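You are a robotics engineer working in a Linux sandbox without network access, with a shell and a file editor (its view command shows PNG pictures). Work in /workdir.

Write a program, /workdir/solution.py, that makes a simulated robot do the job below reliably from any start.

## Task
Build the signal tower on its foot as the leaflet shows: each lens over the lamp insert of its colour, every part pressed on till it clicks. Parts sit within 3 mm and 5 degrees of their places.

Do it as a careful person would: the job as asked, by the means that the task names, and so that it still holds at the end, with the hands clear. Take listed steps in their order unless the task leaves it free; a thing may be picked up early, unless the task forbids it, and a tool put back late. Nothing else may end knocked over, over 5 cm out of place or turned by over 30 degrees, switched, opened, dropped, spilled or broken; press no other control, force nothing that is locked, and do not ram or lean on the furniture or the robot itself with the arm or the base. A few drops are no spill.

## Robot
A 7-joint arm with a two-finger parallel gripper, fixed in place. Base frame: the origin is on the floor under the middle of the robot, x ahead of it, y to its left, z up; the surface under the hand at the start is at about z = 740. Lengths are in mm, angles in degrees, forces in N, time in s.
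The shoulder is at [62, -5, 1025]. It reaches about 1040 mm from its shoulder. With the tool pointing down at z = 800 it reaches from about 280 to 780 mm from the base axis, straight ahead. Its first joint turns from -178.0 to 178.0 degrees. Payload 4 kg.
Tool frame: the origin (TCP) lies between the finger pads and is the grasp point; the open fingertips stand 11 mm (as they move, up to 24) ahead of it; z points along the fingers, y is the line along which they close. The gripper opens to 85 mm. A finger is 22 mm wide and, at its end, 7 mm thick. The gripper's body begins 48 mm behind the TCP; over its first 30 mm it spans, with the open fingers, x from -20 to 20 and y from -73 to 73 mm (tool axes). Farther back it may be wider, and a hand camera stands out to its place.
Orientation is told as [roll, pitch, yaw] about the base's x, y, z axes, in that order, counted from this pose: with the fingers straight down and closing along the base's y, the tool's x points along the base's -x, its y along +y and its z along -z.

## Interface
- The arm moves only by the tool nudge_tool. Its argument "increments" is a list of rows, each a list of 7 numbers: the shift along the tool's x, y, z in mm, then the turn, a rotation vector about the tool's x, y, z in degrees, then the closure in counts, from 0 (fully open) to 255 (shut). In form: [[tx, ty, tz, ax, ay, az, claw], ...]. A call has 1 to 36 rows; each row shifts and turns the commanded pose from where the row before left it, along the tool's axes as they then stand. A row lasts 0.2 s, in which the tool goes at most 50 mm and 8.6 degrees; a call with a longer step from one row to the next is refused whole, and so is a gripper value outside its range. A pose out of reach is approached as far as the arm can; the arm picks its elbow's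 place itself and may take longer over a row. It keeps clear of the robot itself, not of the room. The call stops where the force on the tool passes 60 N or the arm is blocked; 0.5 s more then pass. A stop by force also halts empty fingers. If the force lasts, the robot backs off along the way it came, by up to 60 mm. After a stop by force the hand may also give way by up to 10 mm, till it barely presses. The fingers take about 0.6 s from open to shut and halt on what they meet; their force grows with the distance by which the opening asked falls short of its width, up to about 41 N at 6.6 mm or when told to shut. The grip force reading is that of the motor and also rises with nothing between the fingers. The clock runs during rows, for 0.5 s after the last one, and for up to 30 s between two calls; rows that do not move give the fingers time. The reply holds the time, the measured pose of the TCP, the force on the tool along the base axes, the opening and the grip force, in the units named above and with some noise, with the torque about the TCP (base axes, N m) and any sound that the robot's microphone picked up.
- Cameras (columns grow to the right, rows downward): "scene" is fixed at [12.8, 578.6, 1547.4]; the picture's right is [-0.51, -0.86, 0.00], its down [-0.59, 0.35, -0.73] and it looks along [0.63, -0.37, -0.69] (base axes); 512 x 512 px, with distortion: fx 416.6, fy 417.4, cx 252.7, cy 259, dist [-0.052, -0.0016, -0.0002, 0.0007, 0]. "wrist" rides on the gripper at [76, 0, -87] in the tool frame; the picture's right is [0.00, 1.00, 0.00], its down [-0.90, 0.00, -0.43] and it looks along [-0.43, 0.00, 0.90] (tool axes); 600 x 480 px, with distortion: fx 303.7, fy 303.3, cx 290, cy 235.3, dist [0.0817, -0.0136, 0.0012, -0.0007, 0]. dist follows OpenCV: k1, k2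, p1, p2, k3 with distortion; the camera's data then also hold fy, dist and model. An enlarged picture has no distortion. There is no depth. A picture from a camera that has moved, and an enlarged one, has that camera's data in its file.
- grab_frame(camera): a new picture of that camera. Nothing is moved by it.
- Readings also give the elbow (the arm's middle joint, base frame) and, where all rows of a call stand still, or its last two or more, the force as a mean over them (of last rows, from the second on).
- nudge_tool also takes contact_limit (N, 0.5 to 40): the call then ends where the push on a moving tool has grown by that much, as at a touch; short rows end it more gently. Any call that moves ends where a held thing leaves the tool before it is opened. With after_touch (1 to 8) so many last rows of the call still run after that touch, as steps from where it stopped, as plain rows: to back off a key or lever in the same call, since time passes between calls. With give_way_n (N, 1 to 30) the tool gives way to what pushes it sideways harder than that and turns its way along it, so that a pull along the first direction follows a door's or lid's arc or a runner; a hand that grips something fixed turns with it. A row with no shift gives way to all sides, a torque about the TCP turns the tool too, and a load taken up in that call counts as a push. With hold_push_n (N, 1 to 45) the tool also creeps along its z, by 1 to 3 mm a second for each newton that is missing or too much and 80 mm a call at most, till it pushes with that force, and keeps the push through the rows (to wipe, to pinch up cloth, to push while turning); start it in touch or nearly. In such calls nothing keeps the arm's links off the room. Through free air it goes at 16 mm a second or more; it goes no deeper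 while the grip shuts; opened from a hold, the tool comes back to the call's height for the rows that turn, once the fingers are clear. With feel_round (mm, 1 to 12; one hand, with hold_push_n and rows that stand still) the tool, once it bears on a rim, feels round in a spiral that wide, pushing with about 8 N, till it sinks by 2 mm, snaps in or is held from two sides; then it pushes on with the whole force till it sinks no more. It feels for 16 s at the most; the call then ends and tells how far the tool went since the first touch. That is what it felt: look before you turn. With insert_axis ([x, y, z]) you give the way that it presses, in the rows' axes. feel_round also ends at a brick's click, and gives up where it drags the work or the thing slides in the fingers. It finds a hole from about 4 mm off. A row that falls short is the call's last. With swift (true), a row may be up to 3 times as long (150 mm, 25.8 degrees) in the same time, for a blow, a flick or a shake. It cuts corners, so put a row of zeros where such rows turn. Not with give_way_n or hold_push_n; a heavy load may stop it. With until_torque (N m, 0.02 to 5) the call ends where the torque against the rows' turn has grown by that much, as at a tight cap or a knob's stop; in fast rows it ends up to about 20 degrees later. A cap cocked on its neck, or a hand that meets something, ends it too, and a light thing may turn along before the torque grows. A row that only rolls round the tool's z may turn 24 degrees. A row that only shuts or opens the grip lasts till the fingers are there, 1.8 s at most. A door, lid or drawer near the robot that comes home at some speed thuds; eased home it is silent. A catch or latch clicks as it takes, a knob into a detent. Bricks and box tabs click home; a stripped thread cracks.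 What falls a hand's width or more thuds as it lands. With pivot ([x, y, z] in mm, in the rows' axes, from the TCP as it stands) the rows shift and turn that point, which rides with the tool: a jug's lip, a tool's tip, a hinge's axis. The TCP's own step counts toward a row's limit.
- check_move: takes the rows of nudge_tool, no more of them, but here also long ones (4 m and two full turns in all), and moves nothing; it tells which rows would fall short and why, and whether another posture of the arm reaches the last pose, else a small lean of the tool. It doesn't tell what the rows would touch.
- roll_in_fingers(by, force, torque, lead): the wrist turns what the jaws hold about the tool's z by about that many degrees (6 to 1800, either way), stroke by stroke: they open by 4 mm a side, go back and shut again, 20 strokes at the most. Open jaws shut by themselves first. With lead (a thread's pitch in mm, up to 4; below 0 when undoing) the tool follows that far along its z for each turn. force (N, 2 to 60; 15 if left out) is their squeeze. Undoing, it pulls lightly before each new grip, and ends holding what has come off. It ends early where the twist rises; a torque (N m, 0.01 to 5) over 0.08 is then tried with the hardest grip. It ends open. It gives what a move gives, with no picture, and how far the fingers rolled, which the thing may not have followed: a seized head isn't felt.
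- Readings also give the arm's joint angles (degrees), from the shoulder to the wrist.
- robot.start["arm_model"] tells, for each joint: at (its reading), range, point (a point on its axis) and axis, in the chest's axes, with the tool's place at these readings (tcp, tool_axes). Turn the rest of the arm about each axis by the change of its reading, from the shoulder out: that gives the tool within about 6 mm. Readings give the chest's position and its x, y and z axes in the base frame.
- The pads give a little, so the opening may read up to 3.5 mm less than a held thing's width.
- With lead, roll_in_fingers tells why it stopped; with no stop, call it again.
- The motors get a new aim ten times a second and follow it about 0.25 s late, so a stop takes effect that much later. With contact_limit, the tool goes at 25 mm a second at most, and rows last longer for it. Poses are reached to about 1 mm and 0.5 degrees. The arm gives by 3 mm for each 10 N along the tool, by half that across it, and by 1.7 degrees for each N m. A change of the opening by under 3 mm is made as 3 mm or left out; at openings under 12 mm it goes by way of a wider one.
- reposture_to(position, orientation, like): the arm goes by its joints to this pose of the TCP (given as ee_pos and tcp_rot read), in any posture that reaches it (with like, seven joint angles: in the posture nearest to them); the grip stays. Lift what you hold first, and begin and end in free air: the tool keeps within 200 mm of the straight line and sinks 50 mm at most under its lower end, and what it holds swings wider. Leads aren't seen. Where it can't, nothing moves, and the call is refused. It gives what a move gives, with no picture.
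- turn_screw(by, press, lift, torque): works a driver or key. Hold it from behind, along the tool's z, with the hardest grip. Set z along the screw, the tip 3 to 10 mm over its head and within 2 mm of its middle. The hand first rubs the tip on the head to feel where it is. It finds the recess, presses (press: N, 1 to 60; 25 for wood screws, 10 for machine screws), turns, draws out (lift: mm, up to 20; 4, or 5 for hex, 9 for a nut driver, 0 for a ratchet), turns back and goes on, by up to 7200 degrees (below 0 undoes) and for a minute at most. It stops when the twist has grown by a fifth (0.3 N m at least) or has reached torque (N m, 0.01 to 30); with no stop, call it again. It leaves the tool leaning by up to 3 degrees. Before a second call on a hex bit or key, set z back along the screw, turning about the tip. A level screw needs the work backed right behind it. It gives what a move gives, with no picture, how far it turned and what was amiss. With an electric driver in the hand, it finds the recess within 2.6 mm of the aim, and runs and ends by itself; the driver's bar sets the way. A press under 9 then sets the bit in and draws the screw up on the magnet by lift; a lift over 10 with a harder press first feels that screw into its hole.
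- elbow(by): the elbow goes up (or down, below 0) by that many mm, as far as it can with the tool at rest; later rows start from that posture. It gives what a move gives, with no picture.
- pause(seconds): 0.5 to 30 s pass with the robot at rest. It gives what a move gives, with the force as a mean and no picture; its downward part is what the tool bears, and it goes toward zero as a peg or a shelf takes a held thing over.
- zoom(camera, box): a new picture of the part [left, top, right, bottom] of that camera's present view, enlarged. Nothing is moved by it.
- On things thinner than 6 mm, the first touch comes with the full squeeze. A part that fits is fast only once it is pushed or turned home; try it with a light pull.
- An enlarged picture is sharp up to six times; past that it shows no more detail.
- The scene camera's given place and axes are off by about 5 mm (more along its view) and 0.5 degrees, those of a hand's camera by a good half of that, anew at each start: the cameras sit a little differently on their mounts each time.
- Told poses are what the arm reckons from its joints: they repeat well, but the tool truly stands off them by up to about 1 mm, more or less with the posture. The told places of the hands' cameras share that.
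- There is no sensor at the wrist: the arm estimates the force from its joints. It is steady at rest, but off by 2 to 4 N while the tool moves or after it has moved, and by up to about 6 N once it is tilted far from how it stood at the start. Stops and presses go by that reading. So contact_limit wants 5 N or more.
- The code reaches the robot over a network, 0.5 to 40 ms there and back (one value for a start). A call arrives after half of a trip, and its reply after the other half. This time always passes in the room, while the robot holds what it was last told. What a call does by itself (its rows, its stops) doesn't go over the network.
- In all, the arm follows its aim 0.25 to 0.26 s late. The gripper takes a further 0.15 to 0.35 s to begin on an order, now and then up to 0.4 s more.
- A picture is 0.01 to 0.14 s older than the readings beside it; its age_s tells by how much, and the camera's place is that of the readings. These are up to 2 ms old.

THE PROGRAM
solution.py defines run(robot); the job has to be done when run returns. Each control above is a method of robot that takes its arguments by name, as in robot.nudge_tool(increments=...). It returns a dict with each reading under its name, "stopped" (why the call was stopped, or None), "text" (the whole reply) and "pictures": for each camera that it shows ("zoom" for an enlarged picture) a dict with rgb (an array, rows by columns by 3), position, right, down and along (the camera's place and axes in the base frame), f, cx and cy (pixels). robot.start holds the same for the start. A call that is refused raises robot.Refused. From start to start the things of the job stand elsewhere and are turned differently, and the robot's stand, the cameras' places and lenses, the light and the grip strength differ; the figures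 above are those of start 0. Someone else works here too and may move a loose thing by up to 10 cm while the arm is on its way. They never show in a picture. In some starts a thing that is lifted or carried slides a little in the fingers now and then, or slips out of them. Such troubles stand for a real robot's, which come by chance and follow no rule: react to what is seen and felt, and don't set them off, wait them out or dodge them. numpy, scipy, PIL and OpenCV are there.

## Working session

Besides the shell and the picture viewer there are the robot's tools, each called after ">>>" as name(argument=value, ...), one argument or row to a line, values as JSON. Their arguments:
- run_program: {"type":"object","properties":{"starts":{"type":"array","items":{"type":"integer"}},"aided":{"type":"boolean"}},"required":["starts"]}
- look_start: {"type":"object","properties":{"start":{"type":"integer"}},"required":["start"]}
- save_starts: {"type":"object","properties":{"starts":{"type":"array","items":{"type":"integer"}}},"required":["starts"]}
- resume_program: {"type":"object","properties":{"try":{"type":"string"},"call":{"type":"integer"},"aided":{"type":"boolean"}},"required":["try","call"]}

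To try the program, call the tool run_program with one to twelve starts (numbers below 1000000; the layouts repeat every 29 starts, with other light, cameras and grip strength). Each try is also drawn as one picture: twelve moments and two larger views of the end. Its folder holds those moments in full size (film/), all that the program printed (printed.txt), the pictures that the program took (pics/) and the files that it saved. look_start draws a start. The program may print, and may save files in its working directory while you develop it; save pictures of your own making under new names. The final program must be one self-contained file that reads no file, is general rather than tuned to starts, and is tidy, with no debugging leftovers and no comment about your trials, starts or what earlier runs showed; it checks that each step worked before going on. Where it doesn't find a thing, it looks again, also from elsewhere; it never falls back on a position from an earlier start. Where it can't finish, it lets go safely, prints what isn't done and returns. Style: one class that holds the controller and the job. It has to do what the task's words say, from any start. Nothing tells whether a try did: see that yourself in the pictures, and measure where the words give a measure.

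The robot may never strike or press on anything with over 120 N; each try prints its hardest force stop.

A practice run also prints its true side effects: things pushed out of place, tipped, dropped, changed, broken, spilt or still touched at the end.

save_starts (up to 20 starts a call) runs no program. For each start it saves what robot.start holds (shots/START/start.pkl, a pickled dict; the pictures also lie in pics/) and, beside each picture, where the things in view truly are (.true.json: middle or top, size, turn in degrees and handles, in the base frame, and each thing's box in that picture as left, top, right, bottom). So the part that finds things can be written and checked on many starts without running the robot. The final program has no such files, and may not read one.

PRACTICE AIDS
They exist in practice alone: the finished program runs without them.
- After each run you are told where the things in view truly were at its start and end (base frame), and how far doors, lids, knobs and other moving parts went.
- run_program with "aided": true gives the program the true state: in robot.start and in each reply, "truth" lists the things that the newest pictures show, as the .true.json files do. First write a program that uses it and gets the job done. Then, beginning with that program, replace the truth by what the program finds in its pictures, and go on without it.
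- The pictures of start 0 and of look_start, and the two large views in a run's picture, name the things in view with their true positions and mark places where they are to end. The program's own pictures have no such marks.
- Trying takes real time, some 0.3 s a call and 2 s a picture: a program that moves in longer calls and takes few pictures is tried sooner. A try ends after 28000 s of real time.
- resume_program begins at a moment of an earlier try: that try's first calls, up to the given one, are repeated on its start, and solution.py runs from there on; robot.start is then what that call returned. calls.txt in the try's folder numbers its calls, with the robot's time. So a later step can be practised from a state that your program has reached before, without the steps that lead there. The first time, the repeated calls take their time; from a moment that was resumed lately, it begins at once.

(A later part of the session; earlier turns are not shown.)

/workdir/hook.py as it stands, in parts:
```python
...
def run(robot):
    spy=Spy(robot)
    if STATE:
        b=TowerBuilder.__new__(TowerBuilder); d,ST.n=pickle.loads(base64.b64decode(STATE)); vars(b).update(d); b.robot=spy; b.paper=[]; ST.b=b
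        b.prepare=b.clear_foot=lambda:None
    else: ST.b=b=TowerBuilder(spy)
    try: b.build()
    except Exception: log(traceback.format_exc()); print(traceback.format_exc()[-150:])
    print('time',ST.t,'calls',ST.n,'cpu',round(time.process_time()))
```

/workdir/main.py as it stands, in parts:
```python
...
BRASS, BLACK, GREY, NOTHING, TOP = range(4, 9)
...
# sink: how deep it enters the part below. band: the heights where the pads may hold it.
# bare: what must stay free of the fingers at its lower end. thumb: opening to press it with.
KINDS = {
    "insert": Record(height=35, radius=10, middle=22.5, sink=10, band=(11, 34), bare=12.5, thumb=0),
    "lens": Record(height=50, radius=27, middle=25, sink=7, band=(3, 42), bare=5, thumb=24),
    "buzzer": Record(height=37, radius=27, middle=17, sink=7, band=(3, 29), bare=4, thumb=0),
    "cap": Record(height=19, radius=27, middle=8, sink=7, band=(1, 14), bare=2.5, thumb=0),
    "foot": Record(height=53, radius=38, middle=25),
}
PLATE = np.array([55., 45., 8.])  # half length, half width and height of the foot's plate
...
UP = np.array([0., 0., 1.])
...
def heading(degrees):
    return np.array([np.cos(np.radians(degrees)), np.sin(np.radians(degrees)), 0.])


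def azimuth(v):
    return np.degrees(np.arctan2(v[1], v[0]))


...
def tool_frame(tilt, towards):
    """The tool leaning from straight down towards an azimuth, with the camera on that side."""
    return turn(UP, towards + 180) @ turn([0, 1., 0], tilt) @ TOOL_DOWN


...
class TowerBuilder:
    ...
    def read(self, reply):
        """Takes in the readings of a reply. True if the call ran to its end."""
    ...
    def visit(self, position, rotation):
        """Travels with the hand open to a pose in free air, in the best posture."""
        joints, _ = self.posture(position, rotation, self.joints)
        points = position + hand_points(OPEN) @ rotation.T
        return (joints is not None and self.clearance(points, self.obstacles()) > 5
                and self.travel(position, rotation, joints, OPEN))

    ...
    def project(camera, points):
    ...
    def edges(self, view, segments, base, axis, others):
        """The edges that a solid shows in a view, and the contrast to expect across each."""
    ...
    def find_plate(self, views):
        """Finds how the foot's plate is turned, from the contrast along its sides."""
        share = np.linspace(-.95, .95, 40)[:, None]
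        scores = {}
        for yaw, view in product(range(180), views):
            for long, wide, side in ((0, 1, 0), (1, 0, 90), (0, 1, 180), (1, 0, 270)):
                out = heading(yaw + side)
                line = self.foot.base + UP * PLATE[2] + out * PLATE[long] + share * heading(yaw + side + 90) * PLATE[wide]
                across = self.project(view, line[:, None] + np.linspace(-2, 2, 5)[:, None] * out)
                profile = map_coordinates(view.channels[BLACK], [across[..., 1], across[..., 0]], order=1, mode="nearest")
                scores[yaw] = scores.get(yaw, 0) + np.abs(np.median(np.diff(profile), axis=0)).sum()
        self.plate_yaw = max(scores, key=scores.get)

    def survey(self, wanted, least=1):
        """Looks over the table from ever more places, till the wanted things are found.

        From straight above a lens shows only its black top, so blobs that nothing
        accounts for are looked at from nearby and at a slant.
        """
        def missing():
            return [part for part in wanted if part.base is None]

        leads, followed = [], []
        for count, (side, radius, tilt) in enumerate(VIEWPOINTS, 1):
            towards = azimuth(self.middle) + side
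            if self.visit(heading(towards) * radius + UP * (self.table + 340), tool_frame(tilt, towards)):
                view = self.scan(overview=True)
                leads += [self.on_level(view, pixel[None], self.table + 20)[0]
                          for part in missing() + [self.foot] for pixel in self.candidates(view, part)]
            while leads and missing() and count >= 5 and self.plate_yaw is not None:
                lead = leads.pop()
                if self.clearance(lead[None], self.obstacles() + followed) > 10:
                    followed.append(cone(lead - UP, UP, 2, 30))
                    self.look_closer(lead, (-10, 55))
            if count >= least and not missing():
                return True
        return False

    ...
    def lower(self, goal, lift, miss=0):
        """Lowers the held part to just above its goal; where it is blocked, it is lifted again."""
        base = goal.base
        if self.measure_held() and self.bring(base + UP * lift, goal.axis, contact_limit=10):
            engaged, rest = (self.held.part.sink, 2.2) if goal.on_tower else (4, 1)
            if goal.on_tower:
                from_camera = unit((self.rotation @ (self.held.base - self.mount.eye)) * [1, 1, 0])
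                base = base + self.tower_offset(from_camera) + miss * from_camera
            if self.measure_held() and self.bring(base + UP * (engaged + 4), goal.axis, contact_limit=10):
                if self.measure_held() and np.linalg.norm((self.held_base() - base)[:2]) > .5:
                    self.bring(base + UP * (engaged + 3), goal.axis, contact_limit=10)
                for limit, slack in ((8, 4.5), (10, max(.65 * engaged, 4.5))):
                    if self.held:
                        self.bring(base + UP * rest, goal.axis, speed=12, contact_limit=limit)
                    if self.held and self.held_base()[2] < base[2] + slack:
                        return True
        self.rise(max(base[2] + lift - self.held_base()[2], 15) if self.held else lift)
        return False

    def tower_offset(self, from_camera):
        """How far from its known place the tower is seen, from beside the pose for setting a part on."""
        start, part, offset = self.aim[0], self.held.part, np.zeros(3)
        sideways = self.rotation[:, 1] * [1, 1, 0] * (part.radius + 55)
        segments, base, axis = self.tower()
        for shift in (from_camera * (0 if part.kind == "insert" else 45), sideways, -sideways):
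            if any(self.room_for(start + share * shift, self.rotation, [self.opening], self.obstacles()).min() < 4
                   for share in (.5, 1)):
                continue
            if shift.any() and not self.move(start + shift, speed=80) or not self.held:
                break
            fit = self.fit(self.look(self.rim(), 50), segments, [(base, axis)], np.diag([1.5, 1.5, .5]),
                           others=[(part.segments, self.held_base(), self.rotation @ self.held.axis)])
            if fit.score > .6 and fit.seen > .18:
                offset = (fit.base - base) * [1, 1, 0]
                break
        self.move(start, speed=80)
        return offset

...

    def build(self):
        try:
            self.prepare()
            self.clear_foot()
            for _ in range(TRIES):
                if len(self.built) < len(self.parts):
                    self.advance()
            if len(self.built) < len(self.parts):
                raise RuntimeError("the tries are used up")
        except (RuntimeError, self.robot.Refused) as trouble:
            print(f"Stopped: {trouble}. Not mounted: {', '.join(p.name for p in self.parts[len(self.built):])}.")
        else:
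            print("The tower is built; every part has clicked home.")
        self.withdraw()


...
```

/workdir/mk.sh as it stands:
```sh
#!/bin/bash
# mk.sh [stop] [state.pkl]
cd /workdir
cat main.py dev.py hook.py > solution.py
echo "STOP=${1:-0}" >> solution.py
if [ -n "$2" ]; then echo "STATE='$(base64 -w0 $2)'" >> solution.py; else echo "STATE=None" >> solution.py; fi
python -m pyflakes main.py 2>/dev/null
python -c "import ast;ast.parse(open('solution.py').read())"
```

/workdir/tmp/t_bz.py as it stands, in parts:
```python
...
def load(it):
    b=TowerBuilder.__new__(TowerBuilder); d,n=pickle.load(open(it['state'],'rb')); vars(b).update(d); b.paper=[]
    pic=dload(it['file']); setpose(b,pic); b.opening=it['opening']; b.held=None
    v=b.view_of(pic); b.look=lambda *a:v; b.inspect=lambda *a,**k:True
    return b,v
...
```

```bash
cd /workdir && grep -B8 "press grey cap" runs/038_start26/log.txt | cut -c1-150 | tail -6; awk -F'[][ ]' '$2>=160 && $2<=282' runs/038_start13/log.txt | cut -c1-175 | grep -v "REFUSED\|scan ->"
```

```text
[378 567]    tower_offset -> sc 0.70/1.00 [0.1 0.1 0. ] 
[379 567]    measure_held -> sc 0.88/1.00 base [-0.5  1.1 23.7] lean 0.2 y 0.1 TERR [-0.2 -1.7  0.9] 
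[381 569]    measure_held -> sc 0.83/1.00 base [-0.7  1.4 23.6] lean 0.1 y 0.0 TERR [ 0.5 -1.7  1.4] 
[382 572]   lower -> True [-0.  -0.3  2.4] 
[383 573]     .nudge 1 at [ 630.4 -205.8 1013.7] err [ 0.2 -0.1 -0.7] F [-4.3, 0.29, 3.56] w 63.8 HEARD snap 
[384 574]  press grey cap
[160 260]    tower_offset -> sc 0.89/1.00 [-0.6 -0.6  0. ] 
[161 260]    measure_held -> sc 0.75/0.86 base [-5. -0. 33.] lean 9.8 y -0.3 TERR [-0.1  1.  -0.8] 
[163 263]    measure_held -> sc 0.75/0.85 base [-4.7 -0.2 32.9] lean 9.7 y -0.2 TERR [ 0.1  1.2 -0.3] 
[164 265]   lower -> True [-0.4 -0.6  3. ] 
[165 266]     .nudge 1 at [ 628.6 -204.8  865.8] err [0.1 0.1 0.5] F [-0.99, -1.17, -1.7] w 64.9  
[166 268]  press green lens
[169 270]     .nudge 1 at [ 636.4 -206.1  934.8] err [-0.2  0.4 -0.1] F [-1.22, -2.03, -1.08] w 24.8  
[170 272]   push 27 True give [0.15, -0.05, 0.76] F0 [-0.7 -0.8  0.6] tilt 10
[171 274]      .nudge 6 at [ 635.6 -205.9  905.4] err [0.1 0.2 1.5] F [-2.3, -0.4, 3.0] w 24.8  
[172 277]      .nudge 8 at [ 635.5 -206.7  904.1] err [ 2.8 -1.8 13.4] F [-2.01, -1.29, 19.6] w 21.8 HEARD snap 
[173 279]      .nudge 8 at [ 636.7 -206.4  908.6] err [ -2.8   1.7 -15.7] F [-0.25, -0.81, -0.29] w 24.1  
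[174 280]  press -> True sc 0.80/1.00 [-1.2 -0.1  0.7] tilt 0.4 
[174 280] advance ===== orange insert
[174 280]  plan_grip -> orange insert pos [ 464.5 -269.1  768.9] tilt 20 q [-45.  36. -30. 112.  60.  39.  79.] cost 374 open 36 lean -110.0 base [10.1 -0.  16.3] y 0 
[174 280]  pick orange insert
[175 283]     .nudge 1 at [ 636.3 -206.   948.8] err [-0.4  0.4  0.2] F [-0.06, -0.9, 1.26] w 36.0  
[176 288]     .repost [-45.  32. -30. 110.  51.  42.  88.] dq 1.0 err [-0.2  0.1 -0.3]  
[179 289]   inspect -> orange insert sc 0.94/1.00 [ 465.8 -264.7  751. ] [0.28, -0.96, -0.0] TERR [2.7 1.5 1. ] 
[181 292]   inspect -> orange insert sc 0.92/1.00 [ 465.  -264.   751.1] [0.28, -0.96, 0.0] TERR [1.9 2.2 1.2] 
[183 294]   inspect -> orange insert sc 0.88/1.00 [ 465.  -264.3  751. ] [0.28, -0.96, -0.0] TERR [1.9 1.9 1. ] 
[184 295]     .nudge 1 at [ 466.2 -267.8  770.2] err [ 0.1 -0.   0.3] F [0.07, -1.07, 0.98] w 19.0  
[186 297]   measure_held -> sc 0.78/0.92 base [ 9.3  1.7 17.9] lean -109.9 y -0.8 TERR [2.2 1.6 0.9] 
[186 297]  pick -> True cpu1.5
[186 297]  put 
[187 302]     .repost [-39.  42.   0.  90.   1.  68.   4.] dq 0.0 err [-0.5 -0.8  0.4]  
[187 302]   lower [ 379.2 -264.7  750.5] tower False tilt 20 q [-38.  42.   0.  90.   1.  68.   4.]
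[188 302]    measure_held -> sc 0.80/1.00 base [ 8.9 -0.3 18.1] lean -109.9 y -0.8 TERR [ 0.1  0.3 -0.2] 
[190 303]    measure_held -> sc 0.81/1.00 base [ 8.8  0.  18.1] lean -109.9 y -0.8 TERR [0.4 0.2 0.2] 
[192 306]    measure_held -> sc 0.33/1.00 base [ 8.5 -0.4 17.7] lean -110.0 y -0.8 TERR [0.3 0.2 0.8] cpu1.6
[194 310]   lower -> True [-0.2 -0.5  1.1] cpu2.0
[195 311]     .nudge 1 at [ 377.2 -264.6  771.2] err [-0.2  0.1  0.3] F [-0.73, -0.8, -0.43] w 29.9  
[196 313] advance ===== orange insert
[196 313]  plan_grip -> orange insert pos [ 356.1 -249.4  770.1] tilt 10 q [   1.   38.   60.  125.  -62.   41. -113.] cost 210 open 36 lean 80.0 base [-24.2  -0.   23.9] y 0 
[196 313]  pick orange insert
[197 314]     .nudge 1 at [ 377.7 -264.8  856.1] err [ 0.3 -0.1  0.2] F [-0.86, -1.59, 0.47] w 36.0  
[198 321]     .repost [   1.   38.   60.  125.  -62.   41. -113.] dq 2.0 err [ 0.3 -0.  -0.3]  
[200 321]   inspect -> orange insert sc 0.87/1.00 [ 378.7 -264.3  750. ] [-0.82, 0.58, 0.0] TERR [-0.6  1.8  0.1] 
[202 324]   inspect -> orange insert sc 0.79/1.00 [ 378.8 -264.1  749.9] [-0.81, 0.58, 0.02] TERR [-0.4  2.1  0.2] 
[204 326]   inspect -> orange insert sc 0.73/1.00 [ 378.7 -264.   750. ] [-0.81, 0.58, 0.02] TERR [-0.6  2.1  0.3] 
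[205 327]     .nudge 1 at [ 355.7 -247.7  769.6] err [-0.6  0.4 -0.1] F [-0.12, -1.54, 0.17] w 19.7  
[207 328]   measure_held -> sc 0.88/1.00 base [-25.8   0.7  24. ] lean 79.8 y 1.0 TERR [-0.1  2.1  0.3] 
[207 328]  pick -> True 
[207 328]  put 
[208 334]     .repost [  3.  36.  30. 126. -56. -14. -51.] dq 0.0 err [-0.3 -0.2  0.7]  
[209 339]     .repost [  4.  36.   0. 126. -53. -69.  15.] dq 0.0 err [0.1 0.  0.3]  
[210 340]   lower [ 630.3 -204.2  869.5] tower True tilt 80 q [  4.  51.   0. 126. -50. -78.   3.]
[211 340]    measure_held -> sc 0.94/1.00 base [-25.3  -0.9  24.3] lean 79.2 y 1.0 TERR [ 1.5  4.  -0.7] 
[218 348]    tower_offset -> sc 0.55/0.05 [0. 0. 0.] 
[219 348]    measure_held -> sc 0.93/1.00 base [-25.3  -0.6  24.4] lean 79.2 y 0.9 TERR [ 1.2  3.  -0.2] 
[221 350]    measure_held -> sc 0.92/1.00 base [-25.4  -0.8  24.1] lean 79.1 y 1.0 TERR [1.2 3.3 0.2] 
[223 353]      .nudge 6 at [ 616.6 -191.1  908. ] err [-0.2 -0.4  6.3] F [3.3, -1.4, 2.3] w 19.0  stopped in row 6: the force on the tool changed by as much as was aske
[224 354]      .nudge 4 at [ 616.7 -191.1  908. ] err [-0.1 -0.1  6.8] F [3.1, -0.8, 2.1] w 19.0  stopped in row 4: the force on the tool changed by as much as was aske
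[225 355]   lower -> False [ 0.2 -0.7 23.9] cpu1.6
[226 356]   lower [ 630.3 -204.2  869.5] tower True tilt 79 q [  4.  51.   1. 126. -49. -77.   3.]
[227 356]    measure_held -> sc 0.93/1.00 base [-25.3  -0.8  24.3] lean 79.1 y 0.8 TERR [ 1.3  3.3 -0.2] 
[234 364]    tower_offset -> sc 0.55/0.05 [0. 0. 0.] 
[235 364]    measure_held -> sc 0.97/1.00 base [-25.1  -1.   24.3] lean 79.2 y 0.7 TERR [ 1.6  3.5 -0.7] 
[237 366]    measure_held -> sc 0.91/1.00 base [-25.4  -0.9  24.3] lean 79.3 y 0.7 TERR [1.5 3.8 0. ] 
[238 367]      .nudge 6 at [ 616.3 -191.3  907.9] err [-1.  -0.1  6.9] F [3.8, -1.6, 2.9] w 19.0  stopped in row 6: the force on the tool changed by as much as was aske
[239 369]      .nudge 4 at [ 616.3 -191.2  907.7] err [-0.1 -0.1  6.5] F [4.2, -2.7, 2.6] w 19.0  stopped in row 4: the force on the tool changed by as much as was aske
[240 370]   lower -> False [ 0.6 -0.4 23.7] cpu1.6
[241 371]   lower [ 630.3 -204.2  869.5] tower True tilt 79 q [  5.  51.   1. 126. -49. -76.   2.]
[242 371]    measure_held -> sc 0.95/1.00 base [-25.2  -0.6  24.2] lean 79.2 y 0.7 TERR [1.  3.5 0.2] 
[249 379]    tower_offset -> sc 0.51/0.04 [0. 0. 0.] 
[250 379]    measure_held -> sc 0.93/1.00 base [-25.3  -0.8  24.3] lean 79.2 y 0.7 TERR [ 1.5  3.2 -0.2] 
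[252 380]    measure_held -> sc 0.86/1.00 base [-25.4  -0.4  24.3] lean 79.4 y 0.6 TERR [ 1.3  3.8 -0.2] 
[254 383]      .nudge 6 at [ 618.3 -192.2  907.7] err [ 0.6 -0.5  7.6] F [3.7, -2.3, 2.0] w 19.0  stopped in row 6: the force on the tool changed by as much as was aske
[255 385]      .nudge 4 at [ 618.2 -191.9  907.4] err [0.1 0.2 6.3] F [3.6, -2.1, 2.4] w 19.0  stopped in row 4: the force on the tool changed by as much as was aske
[256 386]   lower -> False [ 2.3 -1.8 24.1] cpu1.6
[257 387]   lower [ 630.3 -204.2  869.5] tower True tilt 79 q [  5.  51.   2. 126. -49. -76.   2.]
[258 387]    measure_held -> sc 0.92/1.00 base [-25.3  -0.8  24. ] lean 79.1 y 0.6 TERR [1.  3.6 0.1] 
[265 395]    tower_offset -> sc 0.51/0.04 [0. 0. 0.] 
[266 395]    measure_held -> sc 0.95/1.00 base [-25.2  -0.7  24.2] lean 79.1 y 0.6 TERR [ 0.9  3.6 -0.3] 
[268 396]    measure_held -> sc 0.93/1.00 base [-25.1  -0.6  24.3] lean 78.9 y 0.7 TERR [1.  3.3 0.3] 
[269 398]      .nudge 7 at [ 616.6 -188.8  900.7] err [1.6 0.2 0.6] F [5.6, -0.3, 3.2] w 19.0  
[269 398]   lower -> True [0.1 2.4 1.9] cpu1.6
[270 399]     .nudge 1 at [ 615.3 -190.1  900.9] err [-1.3 -1.3  0.2] F [4.6, -1.6, 1.81] w 30.3  
[271 400]  press orange insert
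[273 409]     .repost [-20.  38.   0.  69.   0.  63.  -0.] dq 1.0 err [ 0.2 -0.2  0.1]  
[275 411]     .nudge 1 at [ 636.9 -206.5  959.9] err [ 0.3 -0.   0. ] F [-1.03, -0.41, -0.77] w 0.0  
[276 413]   push 27 0 give [0.13, -0.05, 0.76] F0 [-0.4 -1.1 -1.1] tilt 10
[277 414]      .nudge 6 at [ 636.1 -206.1  930.4] err [0.5 0.1 1.5] F [-0.6, -1.8, 2.3] w 0.0  
[278 416]      .nudge 8 at [ 635.7 -206.1  929.2] err [ 2.2 -0.9 13.5] F [-0.12, -0.52, 18.26] w 0.0 HEARD snap 
[279 418]      .nudge 5 at [ 635.6 -206.1  929.2] err [ 0.9 -0.3  5.8] F [-0.55, -0.5, 25.63] w 0.0  
[280 420]      .nudge 9 at [ 636.6 -206.6  934.4] err [ -3.6   1.1 -20.8] F [0.13, -0.33, -0.92] w 0.0  
[281 421]  press -> True sc 0.86/0.92 [ 0.  -0.4  2.5] tilt 0.5 
[281 421] advance ===== orange lens
[281 421]  plan_grip -> orange lens pos [730.2 -30.4 774.1] tilt 10 q [-3. 54.  0. 64. -1. 52.  3.] cost 9 open 70 lean 10.0 base [-4.9  0.  33.3] y 0 
[281 421]  pick orange lens
[282 423]     .nudge 1 at [ 636.5 -206.7  974.2] err [-0.1 -0.1 -0.2] F [-1.1, 0.18, -0.34] w 70.0  
```

```bash
cd /workdir && python - <<'EOF'
s=open('main.py').read()
def rep(a,b):
    global s
    assert s.count(a)==1,(s.count(a),a)
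    s=s.replace(a,b)
rep('''# bare: what must stay free of the fingers at its lower end. thumb: opening to press it with.
KINDS = {
    "insert": Record(height=35, radius=10, middle=22.5, sink=10, band=(11, 34), bare=12.5, thumb=0),
    "lens": Record(height=50, radius=27, middle=25, sink=7, band=(3, 42), bare=5, thumb=24),
    "buzzer": Record(height=37, radius=27, middle=17, sink=7, band=(3, 29), bare=4, thumb=0),
    "cap": Record(height=19, radius=27, middle=8, sink=7, band=(1, 14), bare=2.5, thumb=0),
''','''# bare: what must stay free of the fingers at its lower end. thumb: opening to press it with.
# hover: how far above its seat it is let go, so that it doesn't latch while it is held.
KINDS = {
    "insert": Record(height=35, radius=10, middle=22.5, sink=10, band=(11, 34), bare=12.5, thumb=0, hover=2.2),
    "lens": Record(height=50, radius=27, middle=25, sink=7, band=(3, 42), bare=5, thumb=24, hover=2.4),
    "buzzer": Record(height=37, radius=27, middle=17, sink=7, band=(3, 29), bare=4, thumb=0, hover=2.8),
    "cap": Record(height=19, radius=27, middle=8, sink=7, band=(1, 14), bare=2.5, thumb=0, hover=3.8),
''')
rep("engaged, rest = (self.held.part.sink, 2.2) if goal.on_tower else (4, 1)","engaged, rest = (self.held.part.sink, self.held.part.hover) if goal.on_tower else (4, 1)")
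rep("for limit, slack in ((8, 4.5), (10, max(.65 * engaged, 4.5))):","near = max(4.5, rest + 1.5)\n                for limit, slack in ((8, near), (10, max(.65 * engaged, near))):")
rep('''        for shift in (from_camera * (0 if part.kind == "insert" else 45), sideways, -sideways):
''','''        back = -50 * from_camera
        shifts = [from_camera * (0 if part.kind == "insert" else 45), sideways, -sideways, back + sideways, back - sideways]
        for shift in shifts:
''')
open('main.py','w').write(s)
EOF
./mk.sh 5 runs/038_start13/state0196.pkl
```

```text
(no output)
```

>>> resume_program(
  try="038_start13",
  call=196,
  aided=true,
)

```text
start 13: the program ran to its end; ended at 340 s after 17 calls; force stops 0; side effects: st orange lamp is still touched; picture: runs/039_start13/film.png
truly, at the start (base frame, mm): blue lamp insert middle [443.0, -234.0, 750.0], turned 45.0 degrees; blue tower lens middle [866.0, -122.0, 765.0], turned 53.0 degrees; green lamp insert middle [344.0, -231.0, 750.0], turned -98.0 degrees; green tower lens middle [724.0, -299.0, 765.0], turned 102.0 degrees; orange lamp insert middle [468.0, -283.0, 750.0], turned -164.0 degrees; orange tower lens middle [730.0, -32.0, 765.0], turned 78.0 degrees; red lamp insert middle [573.0, -104.0, 750.0], turned 50.0 degrees; red tower lens middle [572.0, 80.0, 765.0], turned -35.0 degrees; black tower buzzer middle [402.0, -553.0, 758.0], turned -31.0 degrees; grey tower cap middle [578.0, -353.0, 749.0], turned -39.0 degrees; insert holder middle [458.0, -358.0, 748.0], turned -134.0 degrees
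truly, at the end (base frame, mm): blue tower lens middle [629.0, -205.0, 811.0], turned 53.0 degrees; green tower lens middle [629.0, -205.0, 854.0], turned 116.0 degrees; orange lamp insert middle [629.0, -208.0, 907.0], turned -156.0 degrees; orange tower lens middle [730.0, -32.0, 765.0], turned 78.0 degrees; red lamp insert middle [573.0, -104.0, 750.0], turned 50.0 degrees; red tower lens middle [572.0, 80.0, 765.0], turned -35.0 degrees; black tower buzzer middle [402.0, -553.0, 758.0], turned -31.0 degrees; grey tower cap middle [578.0, -353.0, 749.0], turned -39.0 degrees; insert holder middle [458.0, -358.0, 748.0], turned -134.0 degrees; signal tower leaflet middle [1025.0, -202.0, 873.0], turned -136.0 degrees
er else (4, 1)
                                          ^^^^^^^^^^^^^^^^^^^^
AttributeError: 'types.SimpleNamespace' object has no attribute 'hover'

time 340.4 calls 212 cpu 3
```

```bash
cd /workdir && cat runs/039_start13/log.txt | cut -c1-170 | tail -32
```

```text
[210 339]   lower [ 630.3 -204.2  869.5] tower True tilt 81 q [  4.  52.   0. 126. -50. -79.   2.]
[211 339]    measure_held -> sc 0.94/1.00 base [-24.7  -0.8  23.6] lean 79.9 y 0.8 TERR [ 1.4  3.4 -0.3] 
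[212 340] Traceback (most recent call last):
  File "solution.py", line 1519, in run
    try: b.build()
         ~~~~~~~^^
  File "solution.py", line 1398, in build
    self.advance()
    ~~~~~~~~~~~~^^
  File "solution.py", line 1464, in g
    try: r=f(self,*a,**k)
           ~^^^^^^^^^^^^^
  File "solution.py", line 1379, in advance
    elif not self.is_seated(part) and not self.fetch(part):
                                          ~~~~~~~~~~^^^^^^
  File "solution.py", line 1342, in fetch
    self.put(goals)
    ~~~~~~~~^^^^^^^
  File "solution.py", line 1464, in g
    try: r=f(self,*a,**k)
           ~^^^^^^^^^^^^^
  File "solution.py", line 1214, in put
    if self.lower(place.goal, place.lift, miss):
       ~~~~~~~~~~^^^^^^^^^^^^^^^^^^^^^^^^^^^^^^
  File "solution.py", line 1464, in g
    try: r=f(self,*a,**k)
           ~^^^^^^^^^^^^^
  File "solution.py", line 1224, in lower
    engaged, rest = (self.held.part.sink, self.held.part.hover) if goal.on_tower else (4, 1)
                                          ^^^^^^^^^^^^^^^^^^^^
AttributeError: 'types.SimpleNamespace' object has no attribute 'hover'
```

```bash
cd /workdir && python - <<'EOF'
h=open('hook.py').read()
h=h.replace("        b.prepare=b.clear_foot=lambda:None\n","        b.prepare=b.clear_foot=lambda:None\n        for p in b.parts: vars(p).update(vars(KINDS[p.kind]))\n")
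open('hook.py','w').write(h)
EOF
./mk.sh 5 runs/038_start13/state0196.pkl
```

```text
(no output)
```

>>> resume_program(
  try="038_start13",
  call=196,
  aided=true,
)

```text
start 13: the program ran to its end; ended at 382 s after 44 calls; force stops 0; side effects: none; picture: runs/040_start13/film.png
truly, at the start (base frame, mm): blue lamp insert middle [443.0, -234.0, 750.0], turned 45.0 degrees; blue tower lens middle [866.0, -122.0, 765.0], turned 53.0 degrees; green lamp insert middle [344.0, -231.0, 750.0], turned -98.0 degrees; green tower lens middle [724.0, -299.0, 765.0], turned 102.0 degrees; orange lamp insert middle [468.0, -283.0, 750.0], turned -164.0 degrees; orange tower lens middle [730.0, -32.0, 765.0], turned 78.0 degrees; red lamp insert middle [573.0, -104.0, 750.0], turned 50.0 degrees; red tower lens middle [572.0, 80.0, 765.0], turned -35.0 degrees; black tower buzzer middle [402.0, -553.0, 758.0], turned -31.0 degrees; grey tower cap middle [578.0, -353.0, 749.0], turned -39.0 degrees; insert holder middle [458.0, -358.0, 748.0], turned -134.0 degrees
truly, at the end (base frame, mm): blue tower lens middle [629.0, -205.0, 811.0], turned 53.0 degrees; green tower lens middle [629.0, -205.0, 854.0], turned 116.0 degrees; orange lamp insert middle [629.0, -205.0, 887.0], turned -154.0 degrees; orange tower lens middle [730.0, -32.0, 765.0], turned 78.0 degrees; red lamp insert middle [573.0, -104.0, 750.0], turned 50.0 degrees; red tower lens middle [572.0, 80.0, 765.0], turned -35.0 degrees; black tower buzzer middle [402.0, -553.0, 758.0], turned -31.0 degrees; grey tower cap middle [578.0, -353.0, 749.0], turned -39.0 degrees; insert holder middle [458.0, -358.0, 748.0], turned -134.0 degrees
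Stopped: dev stop. Not mounted: orange lens, red insert, red lens, black buzzer, grey cap.
time 381.8 calls 239 cpu 5
```

```bash
cd /workdir && cat runs/040_start13/log.txt | cut -c1-170 | tail -24; ls runs/040_start13/f02[12]*
```

```text
[207 327]  put 
[207 327]     REFUSED reposture_to [  4.  37.   0. 126. -53. -70.  14.] it found no way there; nothing moved
[208 333]     .repost [  3.  37.  30. 126. -56. -15. -50.] dq 2.0 err [0.  0.2 0.5]  
[209 338]     .repost [  4.  37.   0. 126. -53. -70.  14.] dq 0.0 err [ 0.2 -0.1  0.2]  
[210 339]   lower [ 630.3 -204.2  869.5] tower True tilt 81 q [  4.  52.  -0. 126. -50. -80.   3.]
[211 339]    measure_held -> sc 0.94/1.00 base [-24.8  -0.5  23.5] lean 80.1 y 0.8 TERR [ 1.2  4.  -0.5] 
[220 351]      .nudge 7 at [ 616.9 -191.   919.7] err [ 0.1 -0.   1.6] F [4.2, -1.9, 2.5] w 19.7  
[220 351]    tower_offset -> sc 0.83/0.48 [ 1.5  3.6 -0. ] 
[221 351]    measure_held -> sc 0.95/1.00 base [-24.8  -0.9  23.1] lean 80.1 y 0.7 TERR [ 1.4  3.3 -0.2] 
[223 352]    measure_held -> sc 0.97/1.00 base [-24.8  -0.5  23.4] lean 80.0 y 0.7 TERR [ 1.5  4.  -0.4] 
[225 355]      .nudge 6 at [ 617.8 -188.   900.5] err [-1.  -1.  -0.5] F [1.9, -2.8, 2.9] w 19.7  
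[225 355]   lower -> True [1.  3.  2.6] cpu1.9
[226 356]     .nudge 1 at [ 618.2 -186.9  900.4] err [ 0.4  1.1 -0.1] F [3.57, -2.45, 2.62] w 30.3  
[227 357]  press orange insert
[229 366]     .repost [-20.  38.   0.  69.   0.  63.  -0.] dq 0.0 err [-0.   0.1 -0.5]  
[231 367]     .nudge 1 at [ 636.8 -206.3  960.5] err [0.2 0.2 0.6] F [-0.42, -0.56, 0.69] w 0.0  
[232 369]   push 27 0 give [0.13, -0.05, 0.76] F0 [-0.1 -1.2  0.6] tilt 10
[233 371]      .nudge 6 at [ 635.9 -206.2  930.4] err [ 0.3 -0.   1.5] F [-0.3, -1.7, 2.2] w 0.0  
[234 373]      .nudge 8 at [ 635.5 -206.   929.1] err [ 2.2 -0.7 13.4] F [-1.69, 0.01, 18.82] w 0.0 HEARD snap 
[235 374]      .nudge 6 at [ 635.5 -206.   929.1] err [ 1.1 -0.4  6.1] F [-2.17, 0.28, 26.6] w 0.0  
[236 377]      .nudge 9 at [ 636.9 -206.6  934.3] err [ -3.2   1.  -21.1] F [-1.15, -0.17, -0.46] w 0.0  
[237 378]  press -> True sc 0.90/0.93 [ 0.2 -0.6  2.5] tilt 0.5 
[238 380]   .nudge 1 at [ 637.4 -206.9  974. ] err [ 0.5 -0.3 -0.3] F [0.22, -0.2, 0.68] w 85.3  
[239 382]   .repost [-27.   4.   0.  93.  -1.  73.   4.] dq 2.0 err [-0.4 -0.4  0.3]  
runs/040_start13/f0211.jpg
runs/040_start13/f0213.jpg
runs/040_start13/f0215.jpg
runs/040_start13/f0217.jpg
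runs/040_start13/f0219.jpg
runs/040_start13/f0221.jpg
runs/040_start13/f0223.jpg
```

```bash
cd /workdir && awk 'length>118 {print FILENAME": "FNR": "length": "$0}' main.py; python - <<'EOF'
import ast,re,collections
src=open('main.py').read(); t=ast.parse(src)
words=collections.Counter(re.findall(r'[A-Za-z_]\w*',src))
for n in ast.walk(t):
    if isinstance(n,ast.FunctionDef):
        if words[n.name]<2: print('unused def',n.name)
        stores={x.id for x in ast.walk(n) if isinstance(x,ast.Name) and isinstance(x.ctx,ast.Store)}|{a.arg for a in n.args.args}
        loads={x.id for x in ast.walk(n) if isinstance(x,ast.Name) and isinstance(x.ctx,ast.Load)}
        u=stores-loads-{'_'}
        if u: print(n.name,'unused',u)
for n in t.body:
    if isinstance(n,ast.Assign):
        for x in ast.walk(n.targets[0]):
            if isinstance(x,ast.Name) and words[x.id]<2: print('unused const',x.id)
attrs=collections.Counter((x.attr,type(x.ctx).__name__) for x in ast.walk(t) if isinstance(x,ast.Attribute))
print([a for (a,c) in attrs if c=='Store' and (a,'Load') not in attrs])
kw={k.arg for x in ast.walk(t) if isinstance(x,ast.Call) and getattr(x.func,'id','')=='Record' for k in x.keywords}
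print([k for k in kw if k and (k,'Load') not in attrs])
EOF
```

```text
main.py: 671: 123:         return Record(base=base, axis=axis, score=edges.length @ (support + sharp)[:, 0] / max(2 * edges.length.sum(), 44),
main.py: 863: 123:         relief = cv2.morphologyEx(cv2.GaussianBlur(view.channels[BLACK], (0, 0), 1.5), cv2.MORPH_GRADIENT, np.ones((3, 3)))
main.py: 917: 122:                 line = self.foot.base + UP * PLATE[2] + out * PLATE[long] + share * heading(yaw + side + 90) * PLATE[wide]
main.py: 919: 122:                 profile = map_coordinates(view.channels[BLACK], [across[..., 1], across[..., 0]], order=1, mode="nearest")
main.py: 1246: 124:         shifts = [from_camera * (0 if part.kind == "insert" else 45), sideways, -sideways, back + sideways, back - sideways]
main.py: 1390: 119:         self.visit(heading(azimuth(self.middle)) * 450 + UP * (self.table + 360), tool_frame(10, azimuth(self.middle)))
unused def run
unused def __init__
[]
[]
```

```bash
cd /workdir && grep calibrate runs/038_start20/log.txt | sed 's/.*holder/holder/'; python - <<'EOF'
import pickle,glob,numpy as np
from types import SimpleNamespace
f=open('runs/038_start20/fits.pkl','rb'); last=None
while True:
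    try: d=pickle.load(f)
    except EOFError: break
    for t in d['truth'] or []:
        if 'holder' in t['name']:
            v=(t['centre'],t.get('yaw',t.get('turn')))
            if v!=last: print(d['n'],d['tag'],v)
            last=v
EOF
```

```text
holder (array([563.8, -87.5, 740. ]), 85.43822479248047, 100.50318145751953, 23.13592529296875) cpu3.6
8 calibrate ([563.0, -85.0, 748.0], -94.0)
```

```bash
cd /workdir && python - <<'EOF'
s=open('main.py').read()
def rep(a,b):
    global s
    assert s.count(a)==1,(s.count(a),a)
    s=s.replace(a,b)
rep('''        return Record(base=base, axis=axis, score=edges.length @ (support + sharp)[:, 0] / max(2 * edges.length.sum(), 44),
                      seen=edges.seen, covariance=shifts.T @ np.linalg.inv(information)[:count, :count] @ shifts)
''','''        return Record(base=base, axis=axis, seen=edges.seen,
                      score=edges.length @ (support + sharp)[:, 0] / max(2 * edges.length.sum(), 44),
                      covariance=shifts.T @ np.linalg.inv(information)[:count, :count] @ shifts)
''')
rep('''        relief = cv2.morphologyEx(cv2.GaussianBlur(view.channels[BLACK], (0, 0), 1.5), cv2.MORPH_GRADIENT, np.ones((3, 3)))
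''','''        smooth = cv2.GaussianBlur(view.channels[BLACK], (0, 0), 1.5)
        relief = cv2.morphologyEx(smooth, cv2.MORPH_GRADIENT, np.ones((3, 3)))
''')
rep('''                out = heading(yaw + side)
                line = self.foot.base + UP * PLATE[2] + out * PLATE[long] + share * heading(yaw + side + 90) * PLATE[wide]
                across = self.project(view, line[:, None] + np.linspace(-2, 2, 5)[:, None] * out)
                profile = map_coordinates(view.channels[BLACK], [across[..., 1], across[..., 0]], order=1, mode="nearest")
''','''                out, along = heading(yaw + side), heading(yaw + side + 90)
                line = self.foot.base + UP * PLATE[2] + out * PLATE[long] + share * along * PLATE[wide]
                pixels = self.project(view, line[:, None] + np.linspace(-2, 2, 5)[:, None] * out)
                profile = map_coordinates(view.channels[BLACK], [pixels[..., 1], pixels[..., 0]],
                                          order=1, mode="nearest")
''')
rep('''        back = -50 * from_camera
        shifts = [from_camera * (0 if part.kind == "insert" else 45), sideways, -sideways, back + sideways, back - sideways]
        for shift in shifts:
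''','''        ahead, back = from_camera * (0 if part.kind == "insert" else 45), from_camera * -50
        for shift in (ahead, sideways, -sideways, back + sideways, back - sideways):
''')
rep('''        self.visit(heading(azimuth(self.middle)) * 450 + UP * (self.table + 360), tool_frame(10, azimuth(self.middle)))
''','''        towards = azimuth(self.middle)
        self.visit(heading(towards) * 450 + UP * (self.table + 360), tool_frame(10, towards))
''')
rep('''    def build(self):
        try:''','''    def build(self):
        """Does the whole job and tells how it ended."""
        try:''')
rep("except (RuntimeError, self.robot.Refused) as trouble:","except (RuntimeError, ValueError, cv2.error, self.robot.Refused) as trouble:")
open('main.py','w').write(s)
EOF
cp main.py tmp/main_v4.py; cp main.py solution.py; python -c "import solution"; grep -n -i "start \|trial\|debug\|print(" solution.py
```

```text
612:        """A picture's values a gap to either side of edges that lie at pixels (edge, trial, 2)."""
643:        trials, information = np.linspace(-1, 1, 17), np.eye(total)
649:            offsets = reach[:, None] * trials
654:            peak = np.maximum(response - .6 * strength[:, None], 0) ** 2 * (1.1 - trials ** 2)
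1250:            if any(self.room_for(start + share * shift, self.rotation, [self.opening], self.obstacles()).min() < 4
1253:            if shift.any() and not self.move(start + shift, speed=80) or not self.held:
1290:            start = len(self.sounds)
1304:        give, resting, start = self.give(), self.force[2], len(self.sounds)
1406:            print(f"Stopped: {trouble}. Not mounted: {', '.join(p.name for p in self.parts[len(self.built):])}.")
1408:            print("The tower is built; every part has clicked home.")
```

>>> run_program(
  starts=[116,118,121,122,133,139],
)

```text
start 116: the program ran to its end; ended at 600 s after 410 calls; force stops 0; side effects: none; picture: runs/041_start116/film.png
truly, at the start (base frame, mm): blue lamp insert middle [573.0, 230.0, 750.0], turned -118.0 degrees; blue tower lens middle [495.0, 408.0, 765.0], turned 66.0 degrees; green lamp insert middle [730.0, -92.0, 750.0], turned -19.0 degrees; green tower lens middle [505.0, 239.0, 765.0], turned -67.0 degrees; orange lamp insert middle [686.0, 261.0, 758.0], turned -108.0 degrees; orange tower lens middle [679.0, 625.0, 765.0], turned -111.0 degrees; red lamp insert middle [517.0, 89.0, 750.0], turned 118.0 degrees; red tower lens middle [652.0, 510.0, 765.0], turned -79.0 degrees; black tower buzzer middle [699.0, 171.0, 758.0], turned 99.0 degrees; grey tower cap middle [792.0, 59.0, 749.0], turned -37.0 degrees
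truly, at the end (base frame, mm): blue tower lens middle [640.0, 300.0, 811.0], turned 50.0 degrees; green tower lens middle [640.0, 300.0, 854.0], turned -72.0 degrees; orange tower lens middle [640.0, 300.0, 898.0], turned 179.0 degrees; red tower lens middle [640.0, 300.0, 941.0], turned -95.0 degrees; black tower buzzer middle [640.0, 300.0, 977.0], turned 114.0 degrees; grey tower cap middle [640.0, 300.0, 999.0], turned -8.0 degrees; insert holder middle [610.0, 60.0, 748.0], turned -90.0 degrees
The tower is built; every part has clicked home.

start 118: the program ran to its end; ended at 568 s after 388 calls; force stops 0; side effects: none; picture: runs/041_start118/film.png
truly, at the start (base frame, mm): blue lamp insert middle [518.0, -123.0, 750.0], turned -31.0 degrees; blue tower lens middle [585.0, 275.0, 765.0], turned -80.0 degrees; green lamp insert middle [561.0, 178.0, 750.0], turned 45.0 degrees; green tower lens middle [726.0, -47.0, 765.0], turned -137.0 degrees; orange lamp insert middle [638.0, -358.0, 750.0], turned -107.0 degrees; orange tower lens middle [488.0, 50.0, 765.0], turned 87.0 degrees; red lamp insert middle [504.0, -367.0, 750.0], turned -63.0 degrees; red tower lens middle [605.0, 104.0, 765.0], turned 88.0 degrees; black tower buzzer middle [428.0, -290.0, 758.0], turned -100.0 degrees; grey tower cap middle [484.0, -54.0, 749.0], turned 74.0 degrees; insert holder middle [560.0, -290.0, 748.0], turned -90.0 degrees; signal tower leaflet middle [929.0, 69.0, 873.0], turned -83.0 degrees
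truly, at the end (base frame, mm): blue tower lens middle [590.0, -50.0, 811.0], turned -107.0 degrees; green tower lens middle [590.0, -50.0, 854.0], turned -135.0 degrees; orange tower lens middle [590.0, -50.0, 898.0], turned 86.0 degrees; red tower lens middle [590.0, -50.0, 941.0], turned 74.0 degrees; black tower buzzer middle [590.0, -50.0, 977.0], turned -54.0 degrees; grey tower cap middle [590.0, -50.0, 999.0], turned 28.0 degrees
The tower is built; every part has clicked home.

start 121: the program ran to its end; ended at 586 s after 425 calls; force stops 0; side effects: none; picture: runs/041_start121/film.png
truly, at the start (base frame, mm): blue lamp insert middle [680.0, -188.0, 758.0], turned 81.0 degrees; blue tower lens middle [599.0, -49.0, 765.0], turned 51.0 degrees; green lamp insert middle [528.0, -169.0, 750.0], turned -133.0 degrees; green tower lens middle [761.0, 1.0, 765.0], turned 26.0 degrees; orange lamp insert middle [470.0, -572.0, 750.0], turned -127.0 degrees; orange tower lens middle [751.0, -284.0, 765.0], turned -55.0 degrees; red lamp insert middle [391.0, -234.0, 750.0], turned -94.0 degrees; red tower lens middle [767.0, -167.0, 765.0], turned 99.0 degrees; black tower buzzer middle [610.0, -351.0, 758.0], turned 60.0 degrees; grey tower cap middle [497.0, -441.0, 749.0], turned -18.0 degrees; insert holder middle [438.0, -353.0, 748.0], turned -135.0 degrees
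truly, at the end (base frame, mm): blue tower lens middle [629.0, -205.0, 811.0], turned 35.0 degrees; green tower lens middle [629.0, -205.0, 854.0], turned 6.0 degrees; orange tower lens middle [629.0, -205.0, 898.0], turned -57.0 degrees; red tower lens middle [629.0, -205.0, 941.0], turned 119.0 degrees; black tower buzzer middle [629.0, -205.0, 977.0], turned 75.0 degrees; grey tower cap middle [629.0, -205.0, 999.0], turned 10.0 degrees; insert holder middle [438.0, -353.0, 748.0], turned -135.0 degrees
The tower is built; every part has clicked home.

start 122: the program ran to its end; ended at 557 s after 382 calls; force stops 0; side effects: none; picture: runs/041_start122/film.png
truly, at the start (base frame, mm): blue lamp insert middle [741.0, -120.0, 750.0], turned -106.0 degrees; blue tower lens middle [574.0, 360.0, 765.0], turned 82.0 degrees; green lamp insert middle [460.0, -242.0, 750.0], turned 74.0 degrees; green tower lens middle [698.0, -11.0, 765.0], turned 169.0 degrees; orange lamp insert middle [631.0, -310.0, 750.0], turned 99.0 degrees; orange tower lens middle [451.0, 220.0, 765.0], turned 152.0 degrees; red lamp insert middle [497.0, 5.0, 750.0], turned -150.0 degrees; red tower lens middle [567.0, 195.0, 765.0], turned -29.0 degrees; black tower buzzer middle [692.0, 203.0, 758.0], turned 110.0 degrees; grey tower cap middle [862.0, -222.0, 749.0], turned 73.0 degrees
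truly, at the end (base frame, mm): blue tower lens middle [590.0, 50.0, 811.0], turned 21.0 degrees; green tower lens middle [590.0, 50.0, 854.0], turned 167.0 degrees; orange tower lens middle [590.0, 50.0, 898.0], turned 122.0 degrees; red tower lens middle [590.0, 50.0, 941.0], turned -45.0 degrees; black tower buzzer middle [590.0, 50.0, 977.0], turned 95.0 degrees; grey tower cap middle [590.0, 50.0, 999.0], turned 87.0 degrees; insert holder middle [560.0, -190.0, 748.0], turned -90.0 degrees
The tower is built; every part has clicked home.

start 133: the program ran to its end; ended at 621 s after 427 calls; force stops 0; side effects: none; picture: runs/041_start133/film.png
truly, at the start (base frame, mm): blue lamp insert middle [476.0, -49.0, 750.0], turned -146.0 degrees; blue tower lens middle [604.0, 242.0, 765.0], turned 83.0 degrees; green lamp insert middle [630.0, 51.0, 758.0], turned 168.0 degrees; green tower lens middle [693.0, 419.0, 765.0], turned -125.0 degrees; orange lamp insert middle [697.0, -122.0, 750.0], turned 7.0 degrees; orange tower lens middle [685.0, 217.0, 765.0], turned 172.0 degrees; red lamp insert middle [707.0, 70.0, 750.0], turned -4.0 degrees; red tower lens middle [477.0, 46.0, 765.0], turned 63.0 degrees; black tower buzzer middle [765.0, 102.0, 758.0], turned -94.0 degrees; grey tower cap middle [801.0, -95.0, 749.0], turned 44.0 degrees
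truly, at the end (base frame, mm): blue tower lens middle [640.0, 100.0, 811.0], turned 85.0 degrees; green tower lens middle [640.0, 100.0, 854.0], turned -141.0 degrees; orange tower lens middle [640.0, 100.0, 898.0], turned 174.0 degrees; red tower lens middle [640.0, 100.0, 941.0], turned 85.0 degrees; black tower buzzer middle [640.0, 100.0, 977.0], turned -93.0 degrees; grey tower cap middle [640.0, 100.0, 999.0], turned 57.0 degrees
The tower is built; every part has clicked home.

start 139: the program ran to its end; ended at 584 s after 404 calls; force stops 0; side effects: none; picture: runs/041_start139/film.png
truly, at the start (base frame, mm): blue lamp insert middle [614.0, 204.0, 750.0], turned 59.0 degrees; blue tower lens middle [719.0, 633.0, 765.0], turned 178.0 degrees; green lamp insert middle [736.0, -95.0, 750.0], turned -74.0 degrees; green tower lens middle [730.0, 423.0, 765.0], turned 110.0 degrees; orange lamp insert middle [534.0, 181.0, 750.0], turned 126.0 degrees; orange tower lens middle [532.0, 487.0, 765.0], turned 87.0 degrees; red lamp insert middle [599.0, 164.0, 750.0], turned 87.0 degrees; red tower lens middle [622.0, 354.0, 765.0], turned -168.0 degrees; black tower buzzer middle [752.0, 6.0, 758.0], turned 64.0 degrees; grey tower cap middle [804.0, 314.0, 749.0], turned -24.0 degrees; insert holder middle [660.0, 10.0, 748.0], turned -90.0 degrees
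truly, at the end (base frame, mm): blue tower lens middle [690.0, 250.0, 811.0], turned -138.0 degrees; green tower lens middle [690.0, 250.0, 854.0], turned 93.0 degrees; orange tower lens middle [690.0, 250.0, 897.0], turned 75.0 degrees; red tower lens middle [690.0, 250.0, 940.0], turned 179.0 degrees; black tower buzzer middle [690.0, 250.0, 977.0], turned 79.0 degrees; grey tower cap middle [690.0, 250.0, 1000.0], turned 5.0 degrees; insert holder middle [660.0, 10.0, 748.0], turned -90.0 degrees
The tower is built; every part has clicked home.
```

View /workdir/runs/041_start139/film.png

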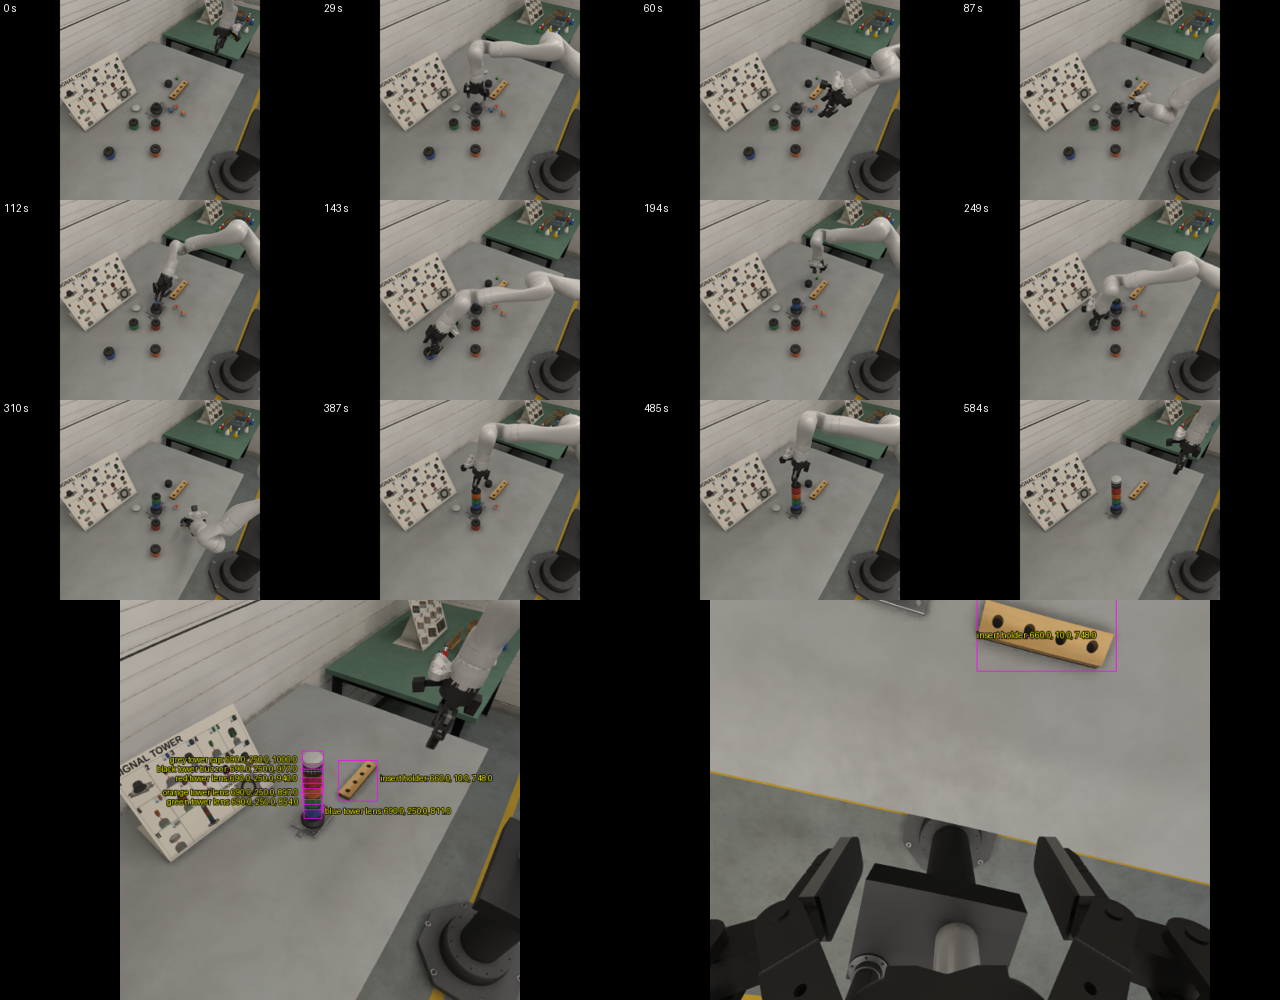

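```bash
cd /workdir && tail -32 runs/041_start139/calls.txt | tr '\n' ';'; ./mk.sh
```

```text
369 544.0 s nudge_tool;370 544.0 s zoom;371 545.4 s nudge_tool;372 545.4 s zoom;373 547.3 s nudge_tool;374 549.0 s nudge_tool;375 549.0 s zoom;376 551.6 s nudge_tool;377 554.1 s reposture_to;378 555.3 s nudge_tool;379 555.3 s zoom;380 556.4 s nudge_tool;381 557.7 s nudge_tool;382 557.7 s zoom;383 559.6 s nudge_tool;384 559.6 s zoom;385 561.4 s nudge_tool;386 561.4 s zoom;387 563.1 s nudge_tool;388 564.2 s nudge_tool;389 565.5 s nudge_tool;390 566.7 s nudge_tool;391 566.7 s zoom;392 568.6 s nudge_tool;393 570.4 s nudge_tool;394 572.1 s nudge_tool;395 574.4 s nudge_tool;396 576.1 s nudge_tool;397 578.6 s nudge_tool;398 579.8 s nudge_tool;399 581.3 s nudge_tool;400 584.0 s reposture_to;
```

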